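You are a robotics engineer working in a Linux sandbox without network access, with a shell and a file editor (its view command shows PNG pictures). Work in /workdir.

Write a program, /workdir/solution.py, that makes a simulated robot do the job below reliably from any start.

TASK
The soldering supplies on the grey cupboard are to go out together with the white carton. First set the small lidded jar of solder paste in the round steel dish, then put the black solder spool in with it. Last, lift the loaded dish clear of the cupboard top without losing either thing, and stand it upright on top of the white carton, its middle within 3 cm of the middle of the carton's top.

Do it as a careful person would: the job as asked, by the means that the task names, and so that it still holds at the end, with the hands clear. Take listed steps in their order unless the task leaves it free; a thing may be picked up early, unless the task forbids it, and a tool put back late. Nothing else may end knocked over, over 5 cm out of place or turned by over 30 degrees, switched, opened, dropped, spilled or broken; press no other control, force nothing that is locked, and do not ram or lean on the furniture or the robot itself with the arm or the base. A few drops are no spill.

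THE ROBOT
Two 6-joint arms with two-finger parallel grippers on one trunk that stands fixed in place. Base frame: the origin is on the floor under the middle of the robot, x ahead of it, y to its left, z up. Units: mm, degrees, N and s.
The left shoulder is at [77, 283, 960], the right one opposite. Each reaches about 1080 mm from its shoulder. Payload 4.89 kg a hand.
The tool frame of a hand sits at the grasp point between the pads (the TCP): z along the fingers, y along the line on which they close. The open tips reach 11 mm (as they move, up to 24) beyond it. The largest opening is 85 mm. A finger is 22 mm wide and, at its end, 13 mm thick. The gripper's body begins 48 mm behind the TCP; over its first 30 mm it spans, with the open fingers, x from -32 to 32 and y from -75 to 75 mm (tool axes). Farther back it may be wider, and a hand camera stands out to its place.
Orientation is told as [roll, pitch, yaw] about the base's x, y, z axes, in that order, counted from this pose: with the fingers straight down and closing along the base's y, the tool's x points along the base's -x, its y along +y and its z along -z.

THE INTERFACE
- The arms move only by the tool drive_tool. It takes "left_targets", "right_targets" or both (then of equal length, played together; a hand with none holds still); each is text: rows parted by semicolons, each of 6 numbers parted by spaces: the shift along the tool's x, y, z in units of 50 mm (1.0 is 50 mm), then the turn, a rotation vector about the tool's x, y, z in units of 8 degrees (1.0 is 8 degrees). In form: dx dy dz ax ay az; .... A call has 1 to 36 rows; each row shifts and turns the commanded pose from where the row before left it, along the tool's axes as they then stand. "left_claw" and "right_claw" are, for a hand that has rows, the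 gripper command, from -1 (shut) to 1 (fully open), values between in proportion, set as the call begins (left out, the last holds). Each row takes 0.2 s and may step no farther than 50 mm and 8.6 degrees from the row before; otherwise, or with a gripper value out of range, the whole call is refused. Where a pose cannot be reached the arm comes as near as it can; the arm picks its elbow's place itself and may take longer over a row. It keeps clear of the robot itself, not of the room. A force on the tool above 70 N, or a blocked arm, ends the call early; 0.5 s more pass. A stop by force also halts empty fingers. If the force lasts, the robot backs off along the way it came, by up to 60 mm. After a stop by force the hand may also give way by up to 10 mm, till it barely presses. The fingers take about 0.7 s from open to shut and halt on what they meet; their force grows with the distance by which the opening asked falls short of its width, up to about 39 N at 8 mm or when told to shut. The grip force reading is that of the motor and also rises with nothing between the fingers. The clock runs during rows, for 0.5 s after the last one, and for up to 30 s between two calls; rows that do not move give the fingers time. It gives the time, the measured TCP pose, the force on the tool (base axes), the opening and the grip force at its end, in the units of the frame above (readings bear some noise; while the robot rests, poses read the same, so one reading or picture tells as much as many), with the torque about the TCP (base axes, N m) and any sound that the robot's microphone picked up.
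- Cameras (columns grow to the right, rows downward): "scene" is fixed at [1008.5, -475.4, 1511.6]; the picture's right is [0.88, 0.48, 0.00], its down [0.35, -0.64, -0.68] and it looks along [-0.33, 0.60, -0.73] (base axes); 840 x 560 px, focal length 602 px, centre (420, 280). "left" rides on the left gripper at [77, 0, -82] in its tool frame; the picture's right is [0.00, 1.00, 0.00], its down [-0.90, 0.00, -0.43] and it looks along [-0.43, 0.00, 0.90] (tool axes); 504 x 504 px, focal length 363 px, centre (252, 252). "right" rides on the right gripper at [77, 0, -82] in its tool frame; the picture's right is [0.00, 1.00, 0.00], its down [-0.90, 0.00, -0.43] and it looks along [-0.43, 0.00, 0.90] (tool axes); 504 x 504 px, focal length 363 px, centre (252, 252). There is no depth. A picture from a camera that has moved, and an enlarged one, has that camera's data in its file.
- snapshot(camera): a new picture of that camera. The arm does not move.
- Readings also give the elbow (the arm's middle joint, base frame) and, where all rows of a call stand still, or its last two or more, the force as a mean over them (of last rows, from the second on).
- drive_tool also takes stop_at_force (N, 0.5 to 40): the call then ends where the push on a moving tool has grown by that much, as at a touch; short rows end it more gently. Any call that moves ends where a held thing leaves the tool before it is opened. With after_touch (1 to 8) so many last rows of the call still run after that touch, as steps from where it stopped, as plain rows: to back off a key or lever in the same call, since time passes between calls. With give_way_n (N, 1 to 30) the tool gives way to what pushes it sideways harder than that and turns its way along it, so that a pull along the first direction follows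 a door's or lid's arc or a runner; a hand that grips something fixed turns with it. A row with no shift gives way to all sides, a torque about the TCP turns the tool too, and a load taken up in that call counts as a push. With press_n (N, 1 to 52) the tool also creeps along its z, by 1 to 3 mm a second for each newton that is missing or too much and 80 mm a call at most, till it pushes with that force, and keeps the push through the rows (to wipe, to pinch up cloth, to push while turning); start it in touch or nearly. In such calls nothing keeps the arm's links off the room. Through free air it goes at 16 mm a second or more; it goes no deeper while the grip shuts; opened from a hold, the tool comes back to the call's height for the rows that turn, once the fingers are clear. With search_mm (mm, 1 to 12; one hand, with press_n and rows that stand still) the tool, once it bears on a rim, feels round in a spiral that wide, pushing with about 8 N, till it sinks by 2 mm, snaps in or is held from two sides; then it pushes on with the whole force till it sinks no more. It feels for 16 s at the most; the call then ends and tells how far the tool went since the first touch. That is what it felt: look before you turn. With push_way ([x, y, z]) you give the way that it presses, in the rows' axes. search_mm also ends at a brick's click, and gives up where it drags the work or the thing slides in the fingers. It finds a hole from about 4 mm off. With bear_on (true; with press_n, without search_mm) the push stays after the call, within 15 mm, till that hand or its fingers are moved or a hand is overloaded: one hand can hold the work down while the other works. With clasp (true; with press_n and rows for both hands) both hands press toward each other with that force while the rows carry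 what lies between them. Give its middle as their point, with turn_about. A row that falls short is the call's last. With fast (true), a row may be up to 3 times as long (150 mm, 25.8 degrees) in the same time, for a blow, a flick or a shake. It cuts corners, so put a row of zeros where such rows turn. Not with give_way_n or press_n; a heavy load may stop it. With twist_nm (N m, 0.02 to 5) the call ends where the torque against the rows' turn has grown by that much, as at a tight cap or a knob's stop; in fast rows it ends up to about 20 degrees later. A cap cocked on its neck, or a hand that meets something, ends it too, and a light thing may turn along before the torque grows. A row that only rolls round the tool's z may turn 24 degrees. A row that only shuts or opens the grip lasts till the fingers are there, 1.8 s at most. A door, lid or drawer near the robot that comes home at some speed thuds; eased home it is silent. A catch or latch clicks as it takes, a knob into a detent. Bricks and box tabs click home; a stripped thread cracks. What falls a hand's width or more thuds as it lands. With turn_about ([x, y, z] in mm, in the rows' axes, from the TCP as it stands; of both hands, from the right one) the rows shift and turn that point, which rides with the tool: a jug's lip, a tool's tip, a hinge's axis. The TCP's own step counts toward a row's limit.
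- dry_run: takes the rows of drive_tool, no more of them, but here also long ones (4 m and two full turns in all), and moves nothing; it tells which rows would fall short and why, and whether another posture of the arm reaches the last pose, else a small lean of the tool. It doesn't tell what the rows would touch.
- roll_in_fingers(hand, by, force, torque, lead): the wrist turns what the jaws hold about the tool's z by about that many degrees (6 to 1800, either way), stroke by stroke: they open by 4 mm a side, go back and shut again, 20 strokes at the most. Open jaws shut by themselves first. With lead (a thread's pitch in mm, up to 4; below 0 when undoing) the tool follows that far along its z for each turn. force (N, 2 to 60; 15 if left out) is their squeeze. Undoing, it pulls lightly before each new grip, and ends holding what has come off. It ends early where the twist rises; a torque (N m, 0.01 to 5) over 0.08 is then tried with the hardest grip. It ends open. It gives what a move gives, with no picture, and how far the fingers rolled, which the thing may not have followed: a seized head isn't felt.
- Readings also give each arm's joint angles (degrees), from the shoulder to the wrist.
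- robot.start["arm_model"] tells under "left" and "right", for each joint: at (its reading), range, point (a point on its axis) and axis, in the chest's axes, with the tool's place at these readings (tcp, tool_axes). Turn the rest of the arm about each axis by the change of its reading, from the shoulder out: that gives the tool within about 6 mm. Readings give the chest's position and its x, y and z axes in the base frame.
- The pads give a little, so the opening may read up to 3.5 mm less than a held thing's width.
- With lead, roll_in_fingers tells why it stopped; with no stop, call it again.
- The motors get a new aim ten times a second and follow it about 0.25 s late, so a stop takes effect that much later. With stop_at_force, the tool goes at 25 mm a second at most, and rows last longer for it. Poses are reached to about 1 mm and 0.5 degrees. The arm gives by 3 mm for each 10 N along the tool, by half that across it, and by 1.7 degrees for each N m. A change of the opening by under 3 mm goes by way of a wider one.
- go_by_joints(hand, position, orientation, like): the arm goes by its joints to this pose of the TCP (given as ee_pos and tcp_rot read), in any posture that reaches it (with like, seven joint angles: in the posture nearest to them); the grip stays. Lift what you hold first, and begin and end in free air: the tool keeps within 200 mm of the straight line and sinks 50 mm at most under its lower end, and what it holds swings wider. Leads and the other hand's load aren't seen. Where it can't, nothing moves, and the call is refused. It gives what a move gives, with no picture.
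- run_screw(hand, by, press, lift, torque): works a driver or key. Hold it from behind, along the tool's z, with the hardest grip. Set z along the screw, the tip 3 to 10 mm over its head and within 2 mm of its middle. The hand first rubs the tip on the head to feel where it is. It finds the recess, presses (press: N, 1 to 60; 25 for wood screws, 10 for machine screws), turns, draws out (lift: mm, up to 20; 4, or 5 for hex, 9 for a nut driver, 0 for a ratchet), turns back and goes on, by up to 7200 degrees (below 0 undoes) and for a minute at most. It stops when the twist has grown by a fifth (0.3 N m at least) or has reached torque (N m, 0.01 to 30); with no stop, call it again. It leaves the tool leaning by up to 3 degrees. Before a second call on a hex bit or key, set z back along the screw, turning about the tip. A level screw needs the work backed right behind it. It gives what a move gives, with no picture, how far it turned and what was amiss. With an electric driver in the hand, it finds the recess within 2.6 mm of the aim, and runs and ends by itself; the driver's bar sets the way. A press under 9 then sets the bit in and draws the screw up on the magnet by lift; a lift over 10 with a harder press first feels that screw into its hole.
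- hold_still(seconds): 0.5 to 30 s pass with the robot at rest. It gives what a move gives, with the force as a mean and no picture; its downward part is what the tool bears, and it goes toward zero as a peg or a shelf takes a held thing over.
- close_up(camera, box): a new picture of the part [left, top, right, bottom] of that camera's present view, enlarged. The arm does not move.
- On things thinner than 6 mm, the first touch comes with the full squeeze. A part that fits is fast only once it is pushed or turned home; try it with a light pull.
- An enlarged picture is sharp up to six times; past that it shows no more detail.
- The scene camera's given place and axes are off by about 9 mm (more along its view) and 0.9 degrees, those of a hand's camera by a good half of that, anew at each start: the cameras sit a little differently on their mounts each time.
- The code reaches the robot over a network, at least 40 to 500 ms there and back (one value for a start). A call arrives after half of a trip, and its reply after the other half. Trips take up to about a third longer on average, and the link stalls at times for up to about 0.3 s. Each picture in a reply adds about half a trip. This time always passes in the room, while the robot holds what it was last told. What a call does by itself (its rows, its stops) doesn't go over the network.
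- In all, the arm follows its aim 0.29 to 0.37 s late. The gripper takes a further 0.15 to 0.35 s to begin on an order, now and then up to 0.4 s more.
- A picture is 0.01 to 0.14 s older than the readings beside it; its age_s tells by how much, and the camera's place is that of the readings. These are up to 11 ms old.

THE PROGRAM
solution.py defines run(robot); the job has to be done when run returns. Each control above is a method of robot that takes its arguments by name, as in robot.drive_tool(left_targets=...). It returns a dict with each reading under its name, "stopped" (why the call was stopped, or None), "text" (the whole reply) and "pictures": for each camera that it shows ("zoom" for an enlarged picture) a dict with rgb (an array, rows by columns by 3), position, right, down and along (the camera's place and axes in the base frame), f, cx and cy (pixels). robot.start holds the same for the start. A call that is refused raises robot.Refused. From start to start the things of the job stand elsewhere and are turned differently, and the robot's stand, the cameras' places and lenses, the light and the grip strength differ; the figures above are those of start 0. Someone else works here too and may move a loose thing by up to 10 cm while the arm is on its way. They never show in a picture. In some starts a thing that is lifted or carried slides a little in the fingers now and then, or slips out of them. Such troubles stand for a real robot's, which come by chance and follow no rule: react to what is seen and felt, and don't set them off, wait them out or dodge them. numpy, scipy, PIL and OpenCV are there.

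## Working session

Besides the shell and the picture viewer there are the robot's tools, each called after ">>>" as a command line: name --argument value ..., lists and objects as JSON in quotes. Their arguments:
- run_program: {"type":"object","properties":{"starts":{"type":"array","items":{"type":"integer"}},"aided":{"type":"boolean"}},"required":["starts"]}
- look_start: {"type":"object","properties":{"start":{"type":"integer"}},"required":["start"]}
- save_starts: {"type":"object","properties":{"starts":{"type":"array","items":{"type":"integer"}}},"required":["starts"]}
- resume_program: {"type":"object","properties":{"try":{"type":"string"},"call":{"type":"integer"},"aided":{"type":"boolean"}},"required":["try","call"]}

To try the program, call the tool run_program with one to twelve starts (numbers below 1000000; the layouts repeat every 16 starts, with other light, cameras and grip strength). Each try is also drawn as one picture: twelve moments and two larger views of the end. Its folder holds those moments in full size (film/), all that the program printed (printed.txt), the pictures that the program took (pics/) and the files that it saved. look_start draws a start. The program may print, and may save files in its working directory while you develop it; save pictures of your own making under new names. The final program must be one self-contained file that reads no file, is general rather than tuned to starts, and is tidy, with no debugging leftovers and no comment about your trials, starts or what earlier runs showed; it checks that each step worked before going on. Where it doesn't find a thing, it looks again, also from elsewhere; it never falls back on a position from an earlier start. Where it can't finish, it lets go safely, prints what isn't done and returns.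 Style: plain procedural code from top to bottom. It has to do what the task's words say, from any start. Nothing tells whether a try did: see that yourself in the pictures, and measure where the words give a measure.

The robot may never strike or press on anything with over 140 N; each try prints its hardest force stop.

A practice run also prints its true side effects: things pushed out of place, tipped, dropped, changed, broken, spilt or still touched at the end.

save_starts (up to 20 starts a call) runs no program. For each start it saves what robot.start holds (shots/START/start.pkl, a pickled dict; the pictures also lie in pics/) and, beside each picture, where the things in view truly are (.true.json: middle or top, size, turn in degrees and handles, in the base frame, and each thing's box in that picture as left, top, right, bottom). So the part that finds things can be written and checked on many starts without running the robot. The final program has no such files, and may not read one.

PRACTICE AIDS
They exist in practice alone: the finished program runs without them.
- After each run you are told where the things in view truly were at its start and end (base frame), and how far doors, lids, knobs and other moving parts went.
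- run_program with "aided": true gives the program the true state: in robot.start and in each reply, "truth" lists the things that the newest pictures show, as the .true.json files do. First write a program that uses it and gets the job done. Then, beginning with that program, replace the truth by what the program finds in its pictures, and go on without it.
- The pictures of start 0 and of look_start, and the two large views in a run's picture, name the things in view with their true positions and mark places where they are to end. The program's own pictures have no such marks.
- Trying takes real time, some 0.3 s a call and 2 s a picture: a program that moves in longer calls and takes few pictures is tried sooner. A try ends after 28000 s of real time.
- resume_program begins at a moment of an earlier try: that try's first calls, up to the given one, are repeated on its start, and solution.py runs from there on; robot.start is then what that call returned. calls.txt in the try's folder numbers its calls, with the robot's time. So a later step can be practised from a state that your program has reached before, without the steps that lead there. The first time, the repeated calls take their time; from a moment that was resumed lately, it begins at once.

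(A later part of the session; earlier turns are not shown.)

```bash
cd /workdir; cat dev/fing.py dev/fing2.py dev/meas.py; sed -n 1,60p dev/ba.py; cat shots/0/pics/000_scene.true.json
```

```text
import sys; sys.path.insert(0,'dev')
from ba import *
from scipy.ndimage import map_coordinates, gaussian_filter1d
mounts=pickle.load(open('dev/mounts.pkl','rb'))
O=np.array([77,0,-82.])
def toolpic(p):
    q=dict(p); q.update(position=O,right=CT[:,0],down=CT[:,1],along=CT[:,2]); return q
def samp(g,uv): return map_coordinates(g,[uv[...,1],uv[...,0]],order=1,mode='nearest')
def tip(o): return 24-57.15+np.sqrt(57.15**2-(o/2-6)**2)
if __name__=='__main__':
  for s in [0,3,21,9]:
    V=views(f'runs/005_start{s}','left',True); m=mounts[s,'left']
    R0=np.diag([-1.,1,-1])
    p=V[0]; R=Rot.from_euler('xyz',p['rot'],degrees=True).as_matrix()@R0
    print(s,'nominal',np.round(np.mean([(Rot.from_euler('xyz',p['rot'],degrees=True).as_matrix()@R0).T@(p['position']-p['pos']) for p in V],0),2),np.round(np.mean([(Rot.from_euler('xyz',p['rot'],degrees=True).as_matrix()@R0).T@(p['along']) for p in V],0),4))
    for p in V:
        q=toolpic(p); g=cv2.cvtColor(p['rgb'],cv2.COLOR_RGB2GRAY).astype(float); o=p['opening']; out=[]
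        for sd in [-1,1]:
            ss=np.arange(-3,11,.1)
            for zc in [-28,-12]:
                Z=tip(o)+zc+np.arange(-4,4,.5); P=np.stack(np.broadcast_arrays(11,sd*(o/2+ss[None]),Z[:,None]),-1)
                d=gaussian_filter1d(samp(g,proj(q,m,P)).mean(0),2,order=1); out+=[ss[d[:70].argmax()],ss[70+d[70:].argmin()]]
            zz=np.arange(-43,5,.1); P=np.stack(np.broadcast_arrays(11,sd*(o/2+np.arange(2.5,5.5,.5))[:,None],tip(o)+zz[None]),-1)
            d=gaussian_filter1d(samp(g,proj(q,m,P)).mean(0),2,order=1); out+=[zz[d[:120].argmax()],zz[-100+abs(d[-100:]).argmax()],d[:120].max()]
        print('  ',o,np.round(out,1).tolist())
import sys; sys.path.insert(0,'dev')
from fing import *
def strip_model(o):
    P=[];N=[]
    for sd in (-1,1):
        for z in np.arange(-34,-9,2.):
            P+=[(11,sd*(o/2+1.45),tip(o)+z),(11,sd*(o/2+6.65),tip(o)+z)]; N+=[(0,sd,0),(0,-sd,0)]
        for y in np.arange(2.6,5.6,.4): P.append((11,sd*(o/2+y),tip(o)-37.3)); N.append((0,0,1))
    return np.array(P,float),np.array(N,float)
def fcal(V):
    Q=[toolpic(p) for p in V]; G=[np.log(cv2.GaussianBlur(cv2.cvtColor(p['rgb'],cv2.COLOR_RGB2GRAY).astype('f'),(0,0),.7)+8) for p in V]
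    Ms=[strip_model(p['opening']) for p in V]
    r=np.arange(-13,13.1,1.3); T=np.stack(np.meshgrid(r,r,r),-1).reshape(-1,1,3); sc=0
    for q,g,(P,N) in zip(Q,G,Ms):
        P=P[::3];N=N[::3]
        d=samp(g,proj(q,np.zeros(6),P+N*1.2-T))-samp(g,proj(q,np.zeros(6),P-N*1.2-T)); sc=sc+np.clip(d,-.3,.3).mean(1)
    m=np.r_[CT.T@T[sc.argmax(),0],0,0,0]
    for reach in (2,1.2,.8):
        obs=[]
        for q,g,(P,N) in zip(Q,G,Ms):
            s=np.arange(-reach-.5,reach+.51,.05); pr=np.exp(samp(g,proj(q,m,P[:,None]+N[:,None]*s[:,None])))
            d=gaussian_filter1d(pr,5,axis=1,order=1)[:,10:-10]; k=d.argmax(1); ok=(k>0)&(k<d.shape[1]-1)
            obs.append((q,proj(q,m,P+N*s[10:-10][k][:,None])[ok]+.5,P[ok],N[ok]))
        def res(m):
            R=[]
            for q,uv,P,N in obs:
                o,d=rays(q,m,uv); X=o+d*((11-o[0])/d[:,:1]); R.append(((X-P)*N).sum(1))
            return np.r_[np.concatenate(R),m[:3]*.02,m[3:]*.2]
        m=least_squares(res,m,loss='soft_l1',f_scale=.1,max_nfev=30).x
    return m,np.median(abs(res(m))),sc.max()/len(V)
if __name__=='__main__':
  for s in [0,3,21,9]:
    for h in ['left','right']:
        V=views(f'runs/005_start{s}',h); print(s,h,'BA',mounts[s,h].round(2))
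        for sel in [[0],[0,2],[0,2,3],[0,1,2,3,4]]:
            m,e,sc=fcal([V[i] for i in sel]); print('     ',(m-mounts[s,h]).round(2),round(e,3),round(sc,2),sel)
import sys; sys.path.insert(0,'dev')
from fing2 import *
def ortho(p,m,x0,x1,y0,y1,z,s):
    X,Y=np.meshgrid(np.arange(x0,x1,1/s),np.arange(y0,y1,1/s),indexing='ij')
    uv=proj(p,m,np.stack([X,Y,np.full_like(X,z)],-1)).astype('f')
    return cv2.remap(p['rgb'],uv[...,0],uv[...,1],cv2.INTER_CUBIC)
def circ(V,m,c,R,sign,reach=1.5):
    x=np.r_[c,R].astype(float); a=np.radians(np.arange(0,360,5)); U=np.c_[np.cos(a),np.sin(a),0*a]
    for rc in [reach*2.5,reach,reach,reach]:
        obs=[]
        for p in V:
            g=p['rgb'].astype(float).mean(2); s=np.arange(-rc-.5,rc+.5,.05)
            uv=proj(p,m,x[:3]+U[:,None]*(x[3]+s)[:,None]); d=gaussian_filter1d(samp(g,uv),4,axis=1,order=1)[:,10:-10]; d=d*sign if sign else abs(d)
            k=d.argmax(1); ok=(k>0)&(k<d.shape[1]-1)&(d.max(1)>.3)
            obs.append((p,uv[np.arange(len(k)),k+10][ok]+.5))
        def res(x):
            R=[]
            for p,uv in obs:
                o,d=rays(p,m,uv); X=o+d*((x[2]-o[2])/d[:,2:]); R.append(np.hypot(*(X[:,:2]-x[:2]).T)-x[3])
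            return np.concatenate(R)
        x=least_squares(res,x,loss='cauchy',f_scale=.3,max_nfev=40).x
    return x.round(2),np.median(abs(res(x))).round(2)
if __name__=='__main__':
    V=views('runs/005_start0','left'); m=mounts[0,'left']
    print('jar label',circ(V,m,[920,150,830],10.5,-1,1)); print('jar green out',circ(V,m,[920,150,830],12.8,1,.6))
    c,_=circ(V,m,[850,174,829],19,-1); print('spool out',c); print('spool in',circ(V,m,c[:3],13.5,1))
    print('rim',circ(V,m,[834,44,835],50,0,1)); print('bottom',circ(V,m,[834,44,801],45,0,1))
    ims=[]
    for p in [V[1],V[3],V[4],V[5]]:
        ims.append(np.vstack([ortho(p,m,800,950,120,210,829.3,4)[:],ortho(p,m,774,894,-16,104,835,3)]))
    cv2.imwrite('dev/a.png',np.hstack(ims)[...,::-1])
    V=views('runs/005_start9','left'); m=mounts[9,'left']
    print('jar label',circ(V,m,[920,150,830],10.5,-1,1));print('rim',circ(V,m,[836,36,835],50,0,1)); print('bottom',circ(V,m,[836,36,801],45,0,1))
import pickle,numpy as np,cv2,sys,itertools
from scipy.optimize import least_squares
from scipy.spatial.transform import Rotation as Rot
CT=np.array([[0,1,0],[-.9028,0,-.4301],[-.4301,0,.9028]]).T
def views(run,hand,zoom=False):
    L=pickle.load(open(run+'/log.pkl','rb')); out=[]
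    for r in L[1:]:
        if r.get('hand')==hand:
            for k,p in r['pictures'].items():
                if k=='zoom' and not zoom: continue
                p=dict(p); p.update(opening=r['opening'],pos=np.array(r['pos']),rot=r['rot'],kind=k); out.append(p)
    return out
def cam(p,m):
    C=np.array([p['right'],p['down'],p['along']]).T
    u,_,vt=np.linalg.svd(C); C=u@vt
    return p['position']+C@m[:3], C@Rot.from_rotvec(np.radians(m[3:6])).as_matrix()
def rays(p,m,uv):
    o,C=cam(p,m); fs=1+(m[6] if len(m)>6 else 0); dc=m[7:9] if len(m)>7 else (0,0)
    d=np.c_[(uv[:,0]-p['cx']-dc[0])/p['f']/fs,(uv[:,1]-p['cy']-dc[1])/p['f']/fs,np.ones(len(uv))]@C.T
    return o,d/np.linalg.norm(d,axis=1)[:,None]
def proj(p,m,P):
    o,C=cam(p,m); q=(P-o)@C
    return np.stack([p['cx']+p['f']*q[...,0]/q[...,2]-.5,p['cy']+p['f']*q[...,1]/q[...,2]-.5],-1)
def calib(V,npar=6,verbose=True):
    sift=cv2.SIFT_create(contrastThreshold=0.02,enable_precise_upscale=True); F=[]
    for p in V:
        g=cv2.cvtColor(p['rgb'],cv2.COLOR_RGB2GRAY); k,d=sift.detectAndCompute(g,None)
        F.append((np.array([a.pt for a in k])+.5,d))
    M=[]
    for i,j in itertools.combinations(range(len(V)),2):
        mm=[a for a,b in cv2.BFMatcher().knnMatch(F[i][1],F[j][1],k=2) if a.distance<.7*b.distance]
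        if mm: M.append((i,j,F[i][0][[a.queryIdx for a in mm]],F[j][0][[a.trainIdx for a in mm]]))
    def res(m,pts=False):
        R=[];P=[]
        for i,j,a,b in M:
            o1,d1=rays(V[i],m,a);o2,d2=rays(V[j],m,b); n=np.cross(d1,d2); nn=np.linalg.norm(n,axis=1)+1e-9
            t1=np.einsum('ij,ij->i',np.cross(o2-o1,d2),n)/nn**2; t2=np.einsum('ij,ij->i',np.cross(o2-o1,d1),n)/nn**2
            R.append(n@(o2-o1)/nn/np.hypot(t1,t2)*363); P.append(np.c_[(o1+d1*t1[:,None]+o2+d2*t2[:,None])/2,t1,t2,nn])
        return (np.concatenate(R),np.concatenate(P)) if pts else np.concatenate(R)
    m=np.zeros(npar)
    xs=np.array([1,1,1,.1,.1,.1,.001,1,1][:npar])
    r,P=res(m,True); good=(P[:,3]>50)&(P[:,4]>50)&(P[:,3]<1500)&(abs(r)<25)&(P[:,5]>.05)
    for sc in [8,4,4,2,2,1,1,.5,.5,.3,.3,.3,.3]:
        r=res(m); J=np.array([(res(m+.01*e*xs)-r)/.01 for e in np.eye(npar)]).T
        w=good/(1+(r/sc)**2)**2; H=J.T@(J*w[:,None]); m=m-np.linalg.solve(H+1e-6*np.eye(npar),J.T@(w*r))*xs
    r,P=res(m,True); ok=(abs(r)<.6)&(P[:,3]>50)&(P[:,4]>50)
    if verbose: print(np.round(m,3),len(r),ok.sum(),'med',np.median(abs(r[ok])).round(3),'sd',np.round(.25*np.sqrt(np.diag(np.linalg.inv(H)))*xs,2))
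    return m,P[ok]
if __name__=='__main__':
    out={}
    for s in [0,3,21,9]:
        for h in ['left','right']:
            V=views(f'runs/005_start{s}',h); print(s,h,V[0]['f'])
            m,P=calib(V); calib(V,9); out[s,h]=m
            c=P[(P[:,2]>830)&(P[:,0]>970)&(P[:,1]>50)&(P[:,5]>.15)]; b=P[(P[:,2]<810)&(P[:,2]>790)&(P[:,1]>230)&(P[:,0]<900)&(P[:,5]>.15)]
            print('   cab x',np.median(c[:,0]).round(1),len(c),'batt z',np.median(b[:,2]).round(1) if len(b) else None)
    pickle.dump(out,open('dev/mounts.pkl','wb'))
{"time_s": 0.0, "things": [{"name": "solder paste jar", "centre": [920.0, 150.0, 814.0], "size": [31.0, 31.0, 29.0], "yaw": -90.0, "tilt": 0, "foot_top_z": [800.0, 829.0], "box": [550, 310, 571, 324]}, {"name": "steel dish", "centre": [834.0, 44.0, 818.0], "size": [100.0, 100.0, 35.0], "yaw": 55.0, "tilt": 0, "foot_top_z": [800.0, 835.0], "box": [448, 302, 517, 366]}, {"name": "solder spool", "centre": [844.0, 171.0, 815.0], "size": [51.0, 50.0, 29.0], "yaw": -29.0, "tilt": 0, "foot_top_z": [800.0, 829.0], "box": [502, 272, 538, 300]}, {"name": "sealed carton of phone screens", "centre": [830.0, -140.0, 830.0], "size": [200.0, 110.0, 60.0], "yaw": -90.0, "tilt": 0, "foot_top_z": [800.0, 860.0], "box": [336, 343, 491, 526]}, {"name": "blue keypad phone", "centre": [830.0, -310.0, 806.0], "size": [48.0, 112.0, 13.0], "yaw": -90.0, "tilt": 0, "foot_top_z": [800.0, 813.0], "box": [295, 515, 394, 560]}, {"name": "new battery", "centre": [850.0, 350.0, 802.0], "size": [64.0, 81.0, 4.0], "yaw": -84.0, "tilt": 0, "foot_top_z": [800.0, 804.0], "box": [535, 208, 588, 244]}, {"name": "flat battery", "centre": [850.0, 260.0, 802.0], "size": [64.0, 81.0, 4.0], "yaw": -94.0, "tilt": 0, "foot_top_z": [800.0, 804.0], "box": [513, 236, 573, 278]}, {"name": "wiping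 cloth", "centre": [994.0, -273.0, 803.0], "corners": [[1063.0, -340.0, 804.0], [1057.0, -202.0, 803.0], [920.0, -204.0, 805.0], [926.0, -341.0, 803.0]], "top_z": 806.0, "box": [436, 513, 543, 560]}, {"name": "lid", "centre": [920.0, 150.0, 825.0], "size": [35.0, 35.0, 9.0], "yaw": -90.0, "tilt": 0, "foot_top_z": [821.0, 830.0], "box": [550, 296, 574, 317]}]}
```

View /workdir/start0/pics/000_scene.png

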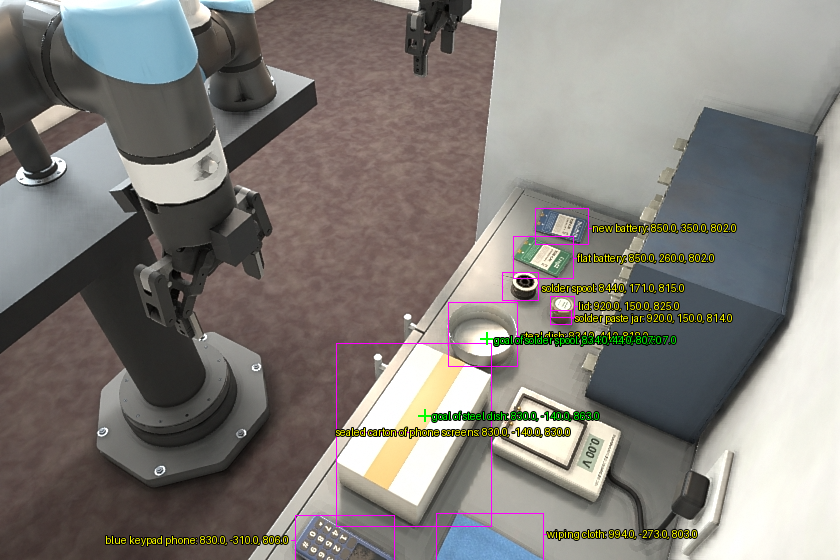

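```bash
cd /workdir; cat dev/e5.py dev/e6.py dev/e7.py; cat dev/room2.py; python3 - <<'E'
import json,pickle
for s in range(16):
    T={}
    for c in ['scene','left','right']:
        try:
            for t in json.load(open(f'shots/{s}/pics/000_{c}.true.json'))['things']: T[t['name']]=t
        except Exception as e: print(e)
    print(s,[(k[:10],T[k]['centre'][:2],T[k].get('yaw')) for k in ['solder paste jar','steel dish','solder spool','sealed carton of phone screens'] if k in T])
E
```

```text
def run(robot):
    upd(robot.start)
    for h in ['left','right']: CMD[h]=pose(h)
    h='left'; c=np.array([834,44.])
    go(robot,h,[*c,890],ori(0,0,0))
    for o,tz,d in [(46,818,20),(46,829,22),(38,818,27),(55,818,12),(10,809,33),(10,829,36)]:
        go(robot,h,[*c,tz+tip(o)+(30 if o==46 and tz==818 else 0)],claw=cl(10),step=15); grip(robot,h,cl(o))
        go(robot,h,[*c,tz+tip(o)],step=15)
        for sg in [-1,1]:
            go(robot,h,[c[0]+sg*(d-8),c[1],tz+tip(o)],step=10)
            go(robot,h,[c[0]+sg*d,c[1],tz+tip(o)],step=1)
            T=truth(robot,h,(o,tz,sg)); print(o,tz,sg,S[h+'_ee_pos'],S[h+'_opening'],T.get('steel dish',{}).get('centre'))
        c=np.array(T['steel dish']['centre'][:2])
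        go(robot,h,[*c,tz+tip(o)],step=10)
    go(robot,h,[*c,900])
    # spool from above with zooms
    for p,e in [([870,172,880],[0,0,0]),([850,150,870],[0,-10,60]),([850,190,870],[0,0,-70]),([830,172,860],[0,-25,0])]:
        go(robot,h,p,ori(*e),claw=1); truth(robot,h,'spool')
        pic=LOG[-1]['pictures'][h]; q=np.array([846,172,820])-pic['position']; u=252+pic['f']*(q@pic['right'])/(q@pic['along']); v=252+pic['f']*(q@pic['down'])/(q@pic['along'])
        w=int(55*pic['f']/(q@pic['along'])); box=[int(max(0,u-w)),int(max(0,v-w)),int(min(504,u+w)),int(min(504,v+w))]
        r=robot.close_up(camera=h,box=box); r.update(hand=h,opening=85,pos=0,rot=0,tag='spoolzoom'); LOG.append(r)
    go(robot,h,[850,172,880],ori(0,0,0),claw=cl(60))
    for tz in [817,812,806]:
        go(robot,h,[850,172,tz+tip(42)],step=10); grip(robot,h,-1); show(h,tz); grip(robot,h,cl(55))
    go(robot,h,[850,172,880],step=20); go(robot,h,[*c,900],claw=cl(20))
    # rim pinch on the left side
    go(robot,h,[c[0],c[1]+48,900]); go(robot,h,[c[0],c[1]+48,815+24],step=15); grip(robot,h,-1); show(h,'rim'); print(truth(robot,h,'rim')['steel dish'])
    go(robot,h,[c[0],c[1]+48,900],step=15); upd(robot.hold_still(seconds=3)); show(h,'up'); print(truth(robot,h,'rimup')['steel dish'])
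    go(robot,h,[c[0],c[1]+48,830],step=5,stop_at_force=3); show(h,'down'); print(truth(robot,h,'rimdown')['steel dish'])
    grip(robot,h,cl(20)); go(robot,h,[c[0],c[1]+48,900],step=15)
    save()
def zoom(robot,h,P,half):
    pic=LOG[-1]['pictures'][h]; q=np.array(P)-pic['position']; u=252+pic['f']*(q@pic['right'])/(q@pic['along']); v=252+pic['f']*(q@pic['down'])/(q@pic['along'])
    w=int(half*pic['f']/(q@pic['along'])); box=[int(max(0,u-w)),int(max(0,v-w)),int(min(504,u+w)),int(min(504,v+w))]
    r=robot.close_up(camera=h,box=box); r.update(hand=h,opening=S[h+'_opening'],pos=0,rot=0,tag='zoom'); LOG.append(r)
def run(robot):
    upd(robot.start)
    for h in ['left','right']: CMD[h]=pose(h)
    h='left'
    for p,e in [([560,150,950],[0,-10,0]),([620,170,900],[10,-15,0]),([620,200,880],[10,-30,-20]),([600,150,900],[15,-20,30])]:
        go(robot,h,p,ori(*e),claw=1); truth(robot,h,'spool'); zoom(robot,h,[680,205,830],70)
    go(robot,h,[560,150,950],ori(0,-10,0))
    save()
def run(robot):
    upd(robot.start)
    for h in ['left','right']: CMD[h]=pose(h)
    h='left'
    def st(tag,n='solder spool'):
        T=truth(robot,h); t=T.get(n,{}); print(tag,S[h+'_ee_pos'],S[h+'_ft_force'],S[h+'_opening'],t.get('centre'),t.get('yaw'),t.get('tilt'))
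    R=ori(0,-40,0); edge=R@np.array([11,0,24.])
    go(robot,h,[560,170,950],ori(0,-10,0),claw=cl(4))
    c=np.array([674,204,822.])
    go(robot,h,c-edge+[0,0,30],R,step=25,fine=True); st('above')
    go(robot,h,c-edge+[0,0,-8],step=1.5,stop_at_force=3); st('touch')
    p=pose(h)[0]
    go(robot,h,p+[-25,0,0],step=4,press_n=4,push_way=list(R.T@[0,0,-1.])); st('drag1')
    CMD[h]=(pose(h)[0],R)
    go(robot,h,pose(h)[0]+[-20,15,0],step=4,press_n=4,push_way=list(R.T@[0,0,-1.])); st('drag2')
    CMD[h]=(pose(h)[0],R)
    go(robot,h,pose(h)[0]+[0,0,70],step=10); st('up')
    # leaning rim pinch, +y side
    d=np.array([512,41,0.]); R=Rot.from_euler('x',-8.3,degrees=True).as_matrix()@ori(0,-20,0)
    g=d+[0,46.2,824]-R@[0,0,24-11.]; up=np.array([0,.146,1])
    go(robot,h,g+60*up,R,claw=cl(18),fine=True); go(robot,h,g,step=10,stop_at_force=4); st('at rim','steel dish')
    grip(robot,h,-1); st('shut','steel dish'); show(h)
    go(robot,h,g+[0,0,80],step=15); st('lifted','steel dish'); show(h)
    go(robot,h,g+[-12,-191,80],step=15); st('over','steel dish')
    go(robot,h,g+[-12,-191,66],step=5);go(robot,h,g+[-12,-191,54],step=1.5,stop_at_force=3); st('down','steel dish')
    grip(robot,h,cl(18)); go(robot,h,pose(h)[0]+60*up,step=15); st('clear','steel dish')
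    save()
import sys; sys.path.insert(0,'dev')
from meas import *
from scipy.ndimage import maximum_filter
A=pickle.load(open('dev/allviews.pkl','rb'))
def grad(p):
    g=np.log(cv2.GaussianBlur(p['rgb'].astype('f'),(0,0),1)+15); return np.sqrt((cv2.Sobel(g,-1,1,0)**2+cv2.Sobel(g,-1,0,1)**2).mean(2))/8
G=[grad(p) for p,m in A]
def lines(name,axis,span,r1,r2,top=4):
    o=[k for k in range(3) if k!=axis]; a=np.arange(*r1,1.5); b=np.arange(*r2,1.5); t=np.linspace(*span,10)
    P=np.zeros((len(a),len(b),len(t),3)); P[...,o[0]]=a[:,None,None]; P[...,o[1]]=b[None,:,None]; P[...,axis]=t
    S=0;N=0
    for (p,m),g in zip(A,G):
        uv=proj(p,m,P); ok=(uv>3).all(-1)&(uv[...,0]<500)&(uv[...,1]<500)&((uv[...,1]<310)|(abs(uv[...,0]-252)<100)&(p['opening']>80))&((P-p['position'])@p['along']>0)
        S=S+(np.minimum(samp(g,uv),.08)*ok).sum(-1); N=N+ok.sum(-1)
    S=S/(N+20); pk=np.argwhere((S==maximum_filter(S,5))); pk=pk[np.argsort(-S[tuple(pk.T)])][:top]
    print(name,[(float(a[i]),float(b[j]),round(float(S[i,j]),3)) for i,j in pk])
lines('front top (x,z)',1,(-300,400),(720,790),(780,820))
lines('front foot (x,z)',1,(-300,400),(720,820),(-20,100))
lines('left top (y,z)',0,(780,980),(390,480),(785,815))
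lines('right top (y,z)',0,(780,1100),(-420,-340),(785,815))
lines('partition vertical (x,y)',2,(100,800),(600,780),(400,600),6)
lines('cab vertical (x,y)',2,(810,1000),(985,1010),(0,420),12)
lines('cab horiz (x,z)',1,(40,380),(985,1010),(795,1100),12)
lines('handle (x,z)',1,(155,175),(965,1000),(800,900),8)
lines('handle (y,z)',0,(982,994),(130,200),(800,900),8)
lines('back (x,z)',1,(-350,0),(1120,1190),(785,815))
lines('right wall foot (y,z)',0,(300,700),(-750,-500),(-10,10))
0 [('solder pas', [920.0, 150.0], -90.0), ('steel dish', [834.0, 44.0], 55.0), ('solder spo', [844.0, 171.0], -29.0), ('sealed car', [830.0, -140.0], -90.0)]
1 [('solder pas', [920.0, 100.0], -90.0), ('steel dish', [850.0, 0.0], -90.0), ('solder spo', [796.0, 101.0], 60.0), ('sealed car', [830.0, -190.0], -90.0)]
2 [('solder pas', [920.0, 150.0], -90.0), ('steel dish', [850.0, 50.0], -90.0), ('solder spo', [801.0, 176.0], 179.0), ('sealed car', [830.0, -140.0], -90.0)]
3 [('solder pas', [920.0, 150.0], -90.0), ('steel dish', [805.0, 62.0], 11.0), ('solder spo', [962.0, 214.0], 57.0), ('sealed car', [830.0, -140.0], -90.0)]
4 [('solder pas', [920.0, 150.0], -90.0), ('steel dish', [850.0, 50.0], -90.0), ('solder spo', [804.0, 183.0], 176.0), ('sealed car', [830.0, -140.0], -90.0)]
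5 [('solder pas', [920.0, 200.0], -90.0), ('steel dish', [807.0, 98.0], 92.0), ('solder spo', [851.0, 212.0], 144.0), ('sealed car', [822.0, -97.0], -82.0)]
6 [('solder pas', [920.0, 100.0], -90.0), ('steel dish', [911.0, 9.0], 81.0), ('solder spo', [795.0, 40.0], -5.0), ('sealed car', [830.0, -190.0], -90.0)]
7 [('solder pas', [920.0, 100.0], -90.0), ('steel dish', [823.0, -4.0], 78.0), ('solder spo', [844.0, 118.0], -5.0), ('sealed car', [830.0, -190.0], -90.0)]
8 [('solder pas', [920.0, 200.0], -90.0), ('steel dish', [850.0, 100.0], -90.0), ('solder spo', [947.0, 121.0], 91.0), ('sealed car', [815.0, -94.0], -72.0)]
9 [('solder pas', [920.0, 150.0], -90.0), ('steel dish', [836.0, 36.0], 10.0), ('solder spo', [773.0, 382.0], -93.0), ('sealed car', [830.0, -140.0], -90.0)]
10 [('solder pas', [920.0, 150.0], -90.0), ('steel dish', [823.0, 29.0], 86.0), ('solder spo', [928.0, 227.0], -126.0), ('sealed car', [830.0, -140.0], -90.0)]
11 [('solder pas', [620.0, 150.0], -90.0), ('steel dish', [512.0, 41.0], 91.0), ('solder spo', [673.0, 209.0], -90.0), ('sealed car', [500.0, -150.0], 91.0)]
12 [('solder pas', [920.0, 100.0], -90.0), ('steel dish', [799.0, 3.0], 96.0), ('solder spo', [925.0, 24.0], 50.0), ('sealed car', [830.0, -190.0], -90.0)]
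13 [('solder pas', [970.0, 100.0], -90.0), ('steel dish', [899.0, -25.0], -91.0), ('solder spo', [1004.0, 27.0], 140.0), ('sealed car', [857.0, -202.0], 100.0)]
14 [('solder pas', [920.0, 150.0], -90.0), ('steel dish', [822.0, 141.0], 78.0), ('solder spo', [937.0, 285.0], -7.0), ('sealed car', [829.0, -173.0], 90.0)]
15 [('solder pas', [870.0, 150.0], -90.0), ('steel dish', [764.0, 53.0], 12.0), ('solder spo', [803.0, 173.0], -79.0), ('sealed car', [780.0, -140.0], -90.0)]
```

```bash
cd /workdir; ls runs/005_start0/pics runs/007_start0/pics runs/009_start11/pics | head -80; cat dev/mont.py; cat dev/e3.py; python3 dev/mont.py dev/a.png 3 1 $(ls runs/005_start0/pics/*left*.png | sed -n '2p;4p;5p') $(ls runs/005_start9/pics/*left*.png | sed -n '2p;4p;5p')
```

```text
runs/005_start0/pics:
000_left.json
000_left.png
000_right.json
000_right.png
000_scene.json
000_scene.png
002_left.json
002_left.png
004_left.json
004_left.png
007_left.json
007_left.png
008_zoom.json
008_zoom.png
010_left.json
010_left.png
011_zoom.json
011_zoom.png
014_left.json
014_left.png
016_left.json
016_left.png
019_left.json
019_left.png
022_right.json
022_right.png
025_right.json
025_right.png
027_right.json
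027_right.png
030_right.json
030_right.png
032_right.json
032_right.png

runs/007_start0/pics:
000_left.json
000_left.png
000_right.json
000_right.png
000_scene.json
000_scene.png
008_left.json
008_left.png
012_left.json
012_left.png
021_left.json
021_left.png
024_left.json
024_left.png
033_left.json
033_left.png
037_left.json
037_left.png
045_left.json
045_left.png
049_left.json
049_left.png
057_left.json
057_left.png
061_left.json
061_left.png
069_left.json
069_left.png
073_left.json
073_left.png
077_left.json
077_left.png
078_zoom.json
078_zoom.png
081_left.json
081_left.png
082_zoom.json
082_zoom.png
084_left.json
084_left.png
085_zoom.json
085_zoom.png
088_left.json
import sys
from PIL import Image
out=sys.argv[1]; cols=int(sys.argv[2]); sc=float(sys.argv[3]); ims=[Image.open(f).convert('RGB') for f in sys.argv[4:]]
ims=[i.resize((int(i.width*sc),int(i.height*sc)),Image.LANCZOS) for i in ims]
w=max(i.width for i in ims); h=max(i.height for i in ims); rows=(len(ims)+cols-1)//cols
M=Image.new('RGB',(w*cols,h*rows))
for k,i in enumerate(ims): M.paste(i,((k%cols)*w,(k//cols)*h))
M.save(out)
def run(robot):
    upd(robot.start)
    T={t['name']:np.array(t['centre']) for t in robot.start['truth']}
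    j=T['solder paste jar']; o=np.array([j[0]-920,j[1]-150,0])
    def view(h,p,e,claw,zoom=None):
        move(robot,h,np.array(p)+o,ori(*e),claw=claw,still=3)
        st=dict(S)
        r=robot.snapshot(camera=h); r.update(hand=h,opening=st[h+'_opening'],pos=st[h+'_ee_pos'],rot=st[h+'_tcp_rot']); LOG.append(r)
        if zoom:
            r=robot.close_up(camera=h,box=zoom); r.update(hand=h,opening=st[h+'_opening'],pos=st[h+'_ee_pos'],rot=st[h+'_tcp_rot']); LOG.append(r)
    view('left',[680,150,1050],[0,-10,0],1)
    view('left',[760,100,980],[0,-15,30],0.5)
    view('left',[800,180,960],[-20,-10,-30],0,[102,200,402,500])
    view('left',[830,100,940],[10,10,0],-0.5,[102,200,402,500])
    view('left',[800,100,930],[0,-25,10],-0.8)
    view('left',[800,60,930],[20,0,-60],1)
    view('left',[800,120,930],[0,0,70],0.25)
    move(robot,'left',np.array([600,250,1100])+o*[0.6,0,0],ori(0,0,0))
    view('right',[720,-100,1050],[0,-10,0],1)
    view('right',[780,-60,990],[0,-15,30],0.5)
    view('right',[800,0,980],[-15,-10,-20],0)
    view('right',[820,-40,970],[15,10,0],-0.5)
    view('right',[800,0,950],[10,-20,60],-0.8)
    save()
```

View /workdir/dev/a.png

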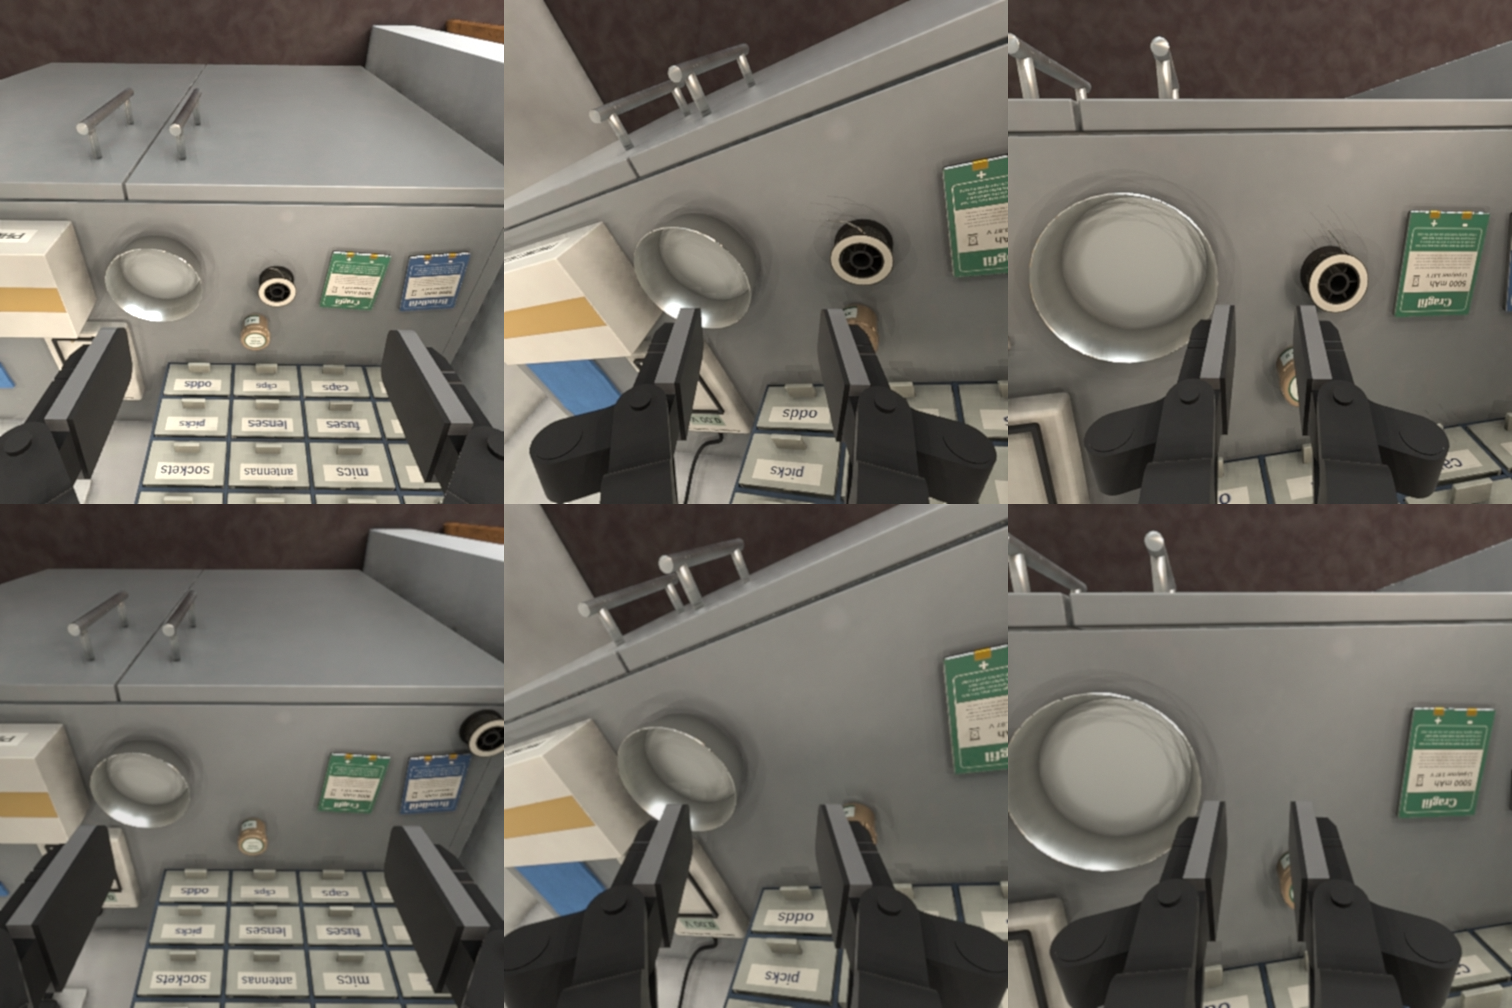

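```bash
cd /workdir; python3 dev/mont.py dev/a.png 4 0.6 $(ls runs/007_start0/pics/*zoom*.png) $(ls runs/008_start11/pics/*zoom*.png); python3 -c "
from PIL import Image; import glob
for f in sorted(glob.glob('runs/00[78]*/pics/*zoom*.png')): print(f,Image.open(f).size)"
```

```text
runs/007_start0/pics/078_zoom.png (504, 504)
runs/007_start0/pics/082_zoom.png (504, 504)
runs/007_start0/pics/085_zoom.png (504, 504)
runs/007_start0/pics/089_zoom.png (504, 504)
runs/008_start11/pics/003_zoom.png (504, 504)
runs/008_start11/pics/006_zoom.png (504, 504)
runs/008_start11/pics/010_zoom.png (504, 504)
runs/008_start11/pics/013_zoom.png (504, 504)
```

View /workdir/dev/a.png

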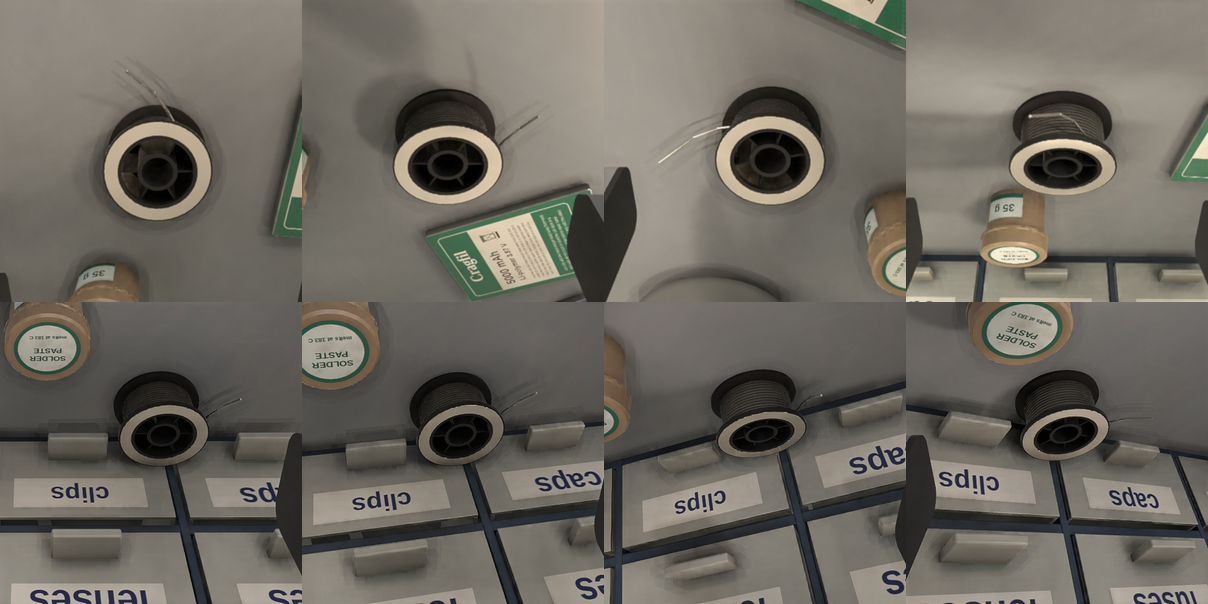

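```bash
cd /workdir; python3 - <<'E'
import pickle,numpy as np
from scipy.spatial.transform import Rotation as Rot
R0=np.diag([-1.,1,-1])
for s in range(16):
    st=pickle.load(open(f'shots/{s}/start.pkl','rb')); out=[]
    for h in ['left','right']:
        p=st['pictures'][h]; R=Rot.from_euler('xyz',st[h+'_tcp_rot'],degrees=True).as_matrix()@R0
        out+=[np.round(R.T@(np.array(p['position'])-st[h+'_ee_pos']),1).tolist(),np.round(R.T@p['along'],3).tolist(),round(p['f'])]
    print(s,out,st['left_tcp_rot'])
print(st.keys()); print({k:v for k,v in p.items() if k!='rgb'}); print(st['arm_model']['left'])
L=pickle.load(open('runs/008_start11/log.pkl','rb'))
for r in L[1:4]: print([k for k in r if k not in('pictures',)]); print(r['text'][:600])
E
```

```text
0 [[77.0, -0.6, -81.6], [-0.43, -0.0, 0.903], 363, [76.9, -0.3, -82.4], [-0.43, -0.0, 0.903], 363] [0.0, 0.0, 0.0]
1 [[77.2, -0.1, -81.8], [-0.43, -0.001, 0.903], 363, [76.7, -0.4, -82.6], [-0.43, -0.001, 0.903], 363] [0.0, 0.0, 0.0]
2 [[77.0, -0.3, -81.6], [-0.432, -0.001, 0.902], 363, [76.9, -0.5, -82.5], [-0.432, -0.0, 0.902], 363] [0.0, 0.0, 0.0]
3 [[76.7, 0.3, -81.8], [-0.43, 0.001, 0.903], 363, [77.3, 0.6, -82.7], [-0.43, 0.001, 0.903], 363] [0.0, 0.0, 0.0]
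4 [[77.5, -0.1, -81.9], [-0.431, -0.001, 0.902], 363, [77.2, -0.2, -83.3], [-0.431, -0.001, 0.902], 363] [0.0, 0.0, 0.0]
5 [[80.6, 0.2, -80.3], [-0.428, 0.0, 0.904], 363, [77.5, 0.0, -83.0], [-0.428, 0.0, 0.904], 363] [0.0, 0.0, 0.0]
6 [[77.1, 0.4, -82.0], [-0.43, -0.0, 0.903], 363, [77.2, 0.1, -82.4], [-0.43, 0.0, 0.903], 363] [0.0, 0.0, 0.0]
7 [[76.6, -0.2, -81.9], [-0.43, 0.0, 0.903], 363, [76.7, 0.3, -82.4], [-0.43, 0.0, 0.903], 363] [0.0, 0.0, 0.0]
8 [[77.0, -0.4, -81.9], [-0.43, -0.001, 0.903], 363, [76.6, -0.4, -82.8], [-0.43, -0.0, 0.903], 363] [0.0, 0.0, 0.0]
9 [[76.9, 0.6, -81.8], [-0.432, 0.001, 0.902], 363, [77.2, 0.5, -82.7], [-0.431, 0.001, 0.902], 363] [0.0, 0.0, 0.0]
10 [[77.5, -0.2, -81.9], [-0.432, -0.0, 0.902], 363, [77.1, -0.2, -83.0], [-0.431, -0.0, 0.902], 363] [0.0, 0.0, 0.0]
11 [[76.6, 0.4, -82.0], [-0.431, -0.001, 0.902], 363, [76.8, 0.5, -83.1], [-0.432, 0.0, 0.902], 363] [0.0, 0.0, 0.0]
12 [[77.2, -0.1, -82.1], [-0.431, -0.002, 0.902], 363, [77.3, -0.3, -82.9], [-0.432, -0.003, 0.902], 363] [0.0, 0.0, 0.0]
13 [[76.6, -0.2, -81.8], [-0.431, 0.0, 0.902], 363, [76.4, 0.3, -83.0], [-0.43, 0.001, 0.903], 363] [0.0, 0.0, 0.0]
14 [[77.0, -0.5, -82.1], [-0.43, 0.001, 0.903], 363, [76.5, -0.4, -83.0], [-0.43, 0.002, 0.903], 363] [0.0, 0.0, 0.0]
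15 [[78.4, -0.1, -81.2], [-0.43, -0.001, 0.903], 363, [76.6, -0.1, -82.7], [-0.43, -0.001, 0.903], 363] [0.0, 0.0, 0.0]
dict_keys(['stopped', 'text', 'time', 'left_ee_pos', 'left_tcp_rot', 'left_ft_force', 'left_moment', 'left_opening', 'left_grip_force', 'left_joint angles', 'left_elbow', 'right_ee_pos', 'right_tcp_rot', 'right_ft_force', 'right_moment', 'right_opening', 'right_grip_force', 'right_joint angles', 'right_elbow', 'chest position', 'chest axes', 'pictures', 'arm_model'])
{'position': array([ 506.9, -239.7, 1234. ]), 'right': array([ 4.e-04,  1.e+00, -5.e-04]), 'down': array([ 9.029e-01, -1.000e-04,  4.299e-01]), 'along': array([ 4.299e-01, -7.000e-04, -9.029e-01]), 'f': 362.6, 'cx': 252.0, 'cy': 252.0, 'age_s': 0.035}
{'at': [6.82, -2.95, 0.0, 94.81, 91.86, 90.0, 6.81], 'range': [[-170.0, 170.0], [-95.0, 112.0], [0.0, 0.0], [2.0, 164.0], [-66.0, 273.0], [-170.0, 170.0], [-175.0, 175.0]], 'point': [[60.0, 420.0, 0.0], [43.6, 283.0, 0.0], [43.6, 283.0, 0.0], [37.5, 415.6, 424.4], [426.5, 369.1, 411.7], [411.4, 243.0, 411.7], [510.7, 231.1, 311.7]], 'axis': [[0.0, 0.0, -1.0], [0.1188, 0.9929, 0.0], [0.0, 0.0, 0.0], [0.1188, 0.9929, 0.0], [-0.1188, -0.9929, 0.0], [0.9929, -0.1188, -0.0001], [0.0001, 0.0001, 1.0]], 'slides': [False, False, False, False, False, False, False], 'tcp': [510.7, 231.1, 169.6], 'tool_axes': [[-1.0, 0.0002, 0.0001], [0.0002, 1.0, -0.0001], [-0.0001, -0.0001, -1.0]]}
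['stopped', 'text', 'time', 'left_ee_pos', 'left_tcp_rot', 'left_ft_force', 'left_moment', 'left_opening', 'left_grip_force', 'left_joint angles', 'left_elbow', 'right_ee_pos', 'right_tcp_rot', 'right_ft_force', 'right_moment', 'right_opening', 'right_grip_force', 'right_joint angles', 'right_elbow', "left joints allow a turn about the tool's z of", 'chest position', 'chest axes', 'truth']
time: 1.9
left_ee_pos: [560.2, 147.4, 949.5]
left_tcp_rot: [0.2, -9.9, 0.1]
left_ft_force: [-0.1, -0.2, -0.3]
left_moment: [0.0, -0.01, 0.01]
left_opening: 85.0
left_grip_force: 0.0
left_joint angles: [16.3, 11.4, 0.0, 110.1, 130.9, 92.9, 16.1]
left_elbow: [141.8, 389.8, 1378.9]
right_ee_pos: [541.5, -145.3, 1069.6]
right_tcp_rot: [0.0, 0.0, 0.0]
right_ft_force: [0.2, -0.8, -0.1]
right_moment: [0.01, 0.0, -0.01]
right_opening: 85.2
right_grip_force: 0.0
right_joint angles: [15.7, 7.0, 0.0, 93.3, 100.4, 90.0, 15.8]
right_elbow: [110.2, -396.5, 1381.1]
left joints allow a turn about the tool's z
['stopped', 'text', 'taken', 'truth', 'hand', 'opening', 'pos', 'rot', 'tag']
taken
['stopped', 'text', '2.74 times; it has an f, cx and cy of its own', 'truth', 'hand', 'opening', 'pos', 'rot', 'tag']
2.74 times; it has an f, cx and cy of its own
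```

```bash
mkdir -p /workdir/src; cd /workdir; cat > src/p0_head.py <<'E'
"""Put the solder paste jar and then the solder spool in the steel dish, and stand the dish on the carton.

Lengths are in mm and angles in degrees, in the base frame unless said otherwise.
A hand pose is [x, y, z, yaw, lean, pitch]; with no lean and a negative pitch the fingers point down and ahead.
A thing is a dict with its kind, the middle of its base and, for the spool and the carton, its turn.
"""
import cv2
import numpy as np
from scipy.ndimage import gaussian_filter1d, map_coordinates
from scipy.optimize import least_squares
from scipy.signal import fftconvolve
from scipy.spatial.transform import Rotation

# The robot.
SIDE = {"left": 1, "right": -1}
FINGERS_DOWN = np.diag([-1.0, 1.0, -1.0])
CAMERA_PLACE = np.array([77.0, 0.0, -82.0])
CAMERA_AXES = np.array([[0, 1, 0], [-0.9028, 0, -0.4301], [-0.4301, 0, 0.9028]]).T
WIDE_OPEN = 85.0
UP = np.array([0.0, 0.0, 1.0])

# The fixed furniture. Its x and y count from the cupboard's front left corner, which is found in the pictures.
TOP = 800.0
TOP_DEPTH, TOP_WIDTH = 427.0, 800.0
HANDLE_FRONT = 248.0
FURNITURE = [  # x from, x to, y from, y to, top
    (0, TOP_DEPTH, -TOP_WIDTH, 0, TOP),  # cupboard
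    (-84, 600, 29, 131, 2500),  # partition
    (TOP_DEPTH, 600, -1100, 131, 2500),  # back wall
    (264, TOP_DEPTH, -391, -29, 1058),  # drawer cabinet
    (187, 327, -530, -430, 828),  # charger
] + [(HANDLE_FRONT, 265, y - 13, y + 13, 1030) for y in (-343.5, -254.5, -165.5, -76.5)]  # columns of handles
FURNITURE_LINES = [  # one end, other end, way across
    ((0, -760, TOP), (0, -20, TOP), (1, 0, 0)),
    ((19, -760, TOP), (19, -20, TOP), (1, 0, 0)),
    ((30, 0, TOP), (240, 0, TOP), (0, 1, 0)),
    ((1, -400, 300), (1, -400, 790), (0, 1, 0)),
    ((2, -1, 200), (2, -1, 790), (0, 1, 0)),
    ((-84, 28, 150), (-84, 28, 800), (0, 1, 0)),
] + [((267, y, 810), (267, y, 1000), (0, 1, 0)) for y in (-388, -299, -210, -121, -32)]

# The things. A ring is an edge on a thing's top: its radius, and 1 if it is brighter outside, -1 inside, 0 either.
HEIGHT = {"jar": 30.0, "spool": 22.0, "dish": 35.0, "carton": 60.0}
RADIUS = {"jar": 17.5, "spool": 20.5, "dish": 50.0}
RINGS = {"jar": [(11.5, -1), (13.2, 1)], "spool": [(14.6, 1), (19.9, -1)], "dish": [(50.0, 0)]}
CARTON_HALF = np.array([100.0, 55.0])
TAPE_HALF = 16.5
DISH_FLOOR = 4.0
DISH_INSIDE = 46.4
DISH_FLARE = 8.3
WIRE_END = np.array([[21.2, -8.8, 16.2], [28.8, -5.9, 19.4], [39.3, 0.0, 27.0]])  # sticks out of the spool


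# ---------------------------------------------------------------- geometry

def heading(angle):
    """Level unit vectors at these angles from the x axis."""
    angle = np.radians(angle)
    return np.stack([np.cos(angle), np.sin(angle), 0 * angle], -1)


def turned(points, angle):
    """Points turned about the vertical; angle broadcasts against all but their last axis."""
    return points[..., :1] * heading(angle) + points[..., 1:2] * heading(angle + 90.0) + points[..., 2:] * UP


def wrapped(angle):
    return (angle + 180.0) % 360.0 - 180.0


def lattice(*values):
    """All combinations of the values, one in each row."""
    return np.stack(np.meshgrid(*values, indexing="ij"), -1).reshape(-1, len(values)).astype(float)


def tool_axes(poses):
    turn = Rotation.from_euler("ZXY", poses[..., 3:].reshape(-1, 3), degrees=True).as_matrix()
    return turn.reshape(poses.shape[:-1] + (3, 3)) @ FINGERS_DOWN


def fingertip(opening):
    """How far the tips reach beyond the TCP; they swing on links."""
    return np.sqrt(57.15 ** 2 - (opening / 2 - 6) ** 2) - 33.15


def wire_end(count, start=0.0):
    """Points along the spool's stiff wire end, in the spool's own frame."""
    along = np.linspace(start, 2, count)
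    return np.column_stack([np.interp(along, [0, 1, 2], column) for column in WIRE_END.T])

E
cat > src/p1_see.py <<'E'

# ---------------------------------------------------------------- reading pictures

def make_view(picture, mount, opening=None):
    """A hand camera's picture as log brightness and colour, with its true place. Given the opening, the fingers are blanked."""
    stated = Rotation.from_matrix(np.column_stack([picture["right"], picture["down"], picture["along"]])).as_matrix()
    tool = stated @ CAMERA_AXES.T
    rgb = cv2.GaussianBlur(np.asarray(picture["rgb"], np.float32), (0, 0), 0.7) + 12
    view = {
        "origin": picture["position"] + stated @ mount[:3],
        "axes": stated @ Rotation.from_rotvec(mount[3:], degrees=True).as_matrix(),
        "f": picture["f"],
        "centre": np.array([picture["cx"], picture["cy"]]) - 0.5,
        "tool": tool,
        "tcp": picture["position"] - tool @ CAMERA_PLACE,
        "light": np.log(rgb.mean(2)),
        "warmth": np.log(rgb[..., 0] / rgb[..., 2]),
    }
    if opening is not None:
        hidden = finger_mask(view, opening)
        view["light"][hidden] = view["warmth"][hidden] = np.nan
    return view


def finger_mask(view, opening):
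    """The pixels whose rays pass through the fingers or their links."""
    rows, columns = np.indices(view["light"].shape)
    across = (np.stack([columns, rows], -1) - view["centre"]) / view["f"]
    ray = np.dstack([across, np.ones(rows.shape)]) @ view["axes"].T @ view["tool"]
    eye = (view["origin"] - view["tcp"]) @ view["tool"]
    tip = fingertip(opening)
    inward = np.maximum(-ray[..., 0], 1e-6)
    enters = (eye[0] - 13) / inward
    leaves = np.minimum((eye[0] + 13) / inward, (tip + 1.5 - eye[2]) / ray[..., 2])
    thickness = np.where(eye[2] + enters * ray[..., 2] > tip - 30, 17, 45)
    return ((leaves > enters) & (abs(eye[1] + leaves * ray[..., 1]) > opening / 2 - 1.5)
            & (abs(eye[1] + enters * ray[..., 1]) < opening / 2 + thickness))


def project(view, points):
    seen = (points - view["origin"]) @ view["axes"]
    return view["centre"] + view["f"] * seen[..., :2] / np.maximum(seen[..., 2:], 1e-3)


def sample(view, points, channel="light"):
    """The picture's values at points in the room; NaN where it does not show them."""
    pixel = project(view, points)
    return map_coordinates(view[channel], [pixel[..., 1], pixel[..., 0]], order=1, cval=np.nan)


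def step_across(view, points, across, channel="light"):
    return sample(view, points + across, channel) - sample(view, points - across, channel)


def fit_edges(views, model, guess, signs, reaches, stiffness):
    """Fit model(values) -> (points, normals) to the edges near it. Gives the values and the share of points on an edge."""
    values = np.array(guess, float)
    for reach in reaches:
        points, normals = model(values)
        offsets = np.linspace(-1.3 * reach, 1.3 * reach, 53)
        found = []
        for view in views:
            profile = np.exp(sample(view, points[:, None] + normals[:, None] * offsets[:, None]))
            slope = gaussian_filter1d(profile, 1.5, axis=1, order=1)[:, 6:-6]
            slope = np.nan_to_num(np.where(signs[:, None] == 0, abs(slope), slope * signs[:, None]))
            best = slope.argmax(1)
            good = (best > 0) & (best < slope.shape[1] - 1) & np.isfinite(profile).all(1)
            found.append((view, good, project(view, points + normals * offsets[6 + best][:, None])[good]))

        def misses(values):
            points, normals = model(values)
            result = []
            for view, good, edge in found:
                at = project(view, points[good])
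                across = project(view, points[good] + normals[good]) - at
                along = project(view, points[good] + tangents[good]) - at
                result.append(cross(edge - at, along) / cross(across, along))
            return np.concatenate(result)

        tangents = model_tangents(points, normals)
        values = least_squares(lambda v: np.r_[misses(v), (v - guess) * stiffness], values,
                               loss="soft_l1", f_scale=reach / 6, max_nfev=20).x
    return values, np.sum(abs(misses(values)) < reaches[-1] / 2) / len(points) / len(views)
E
echo
```

```text
(no output)
```

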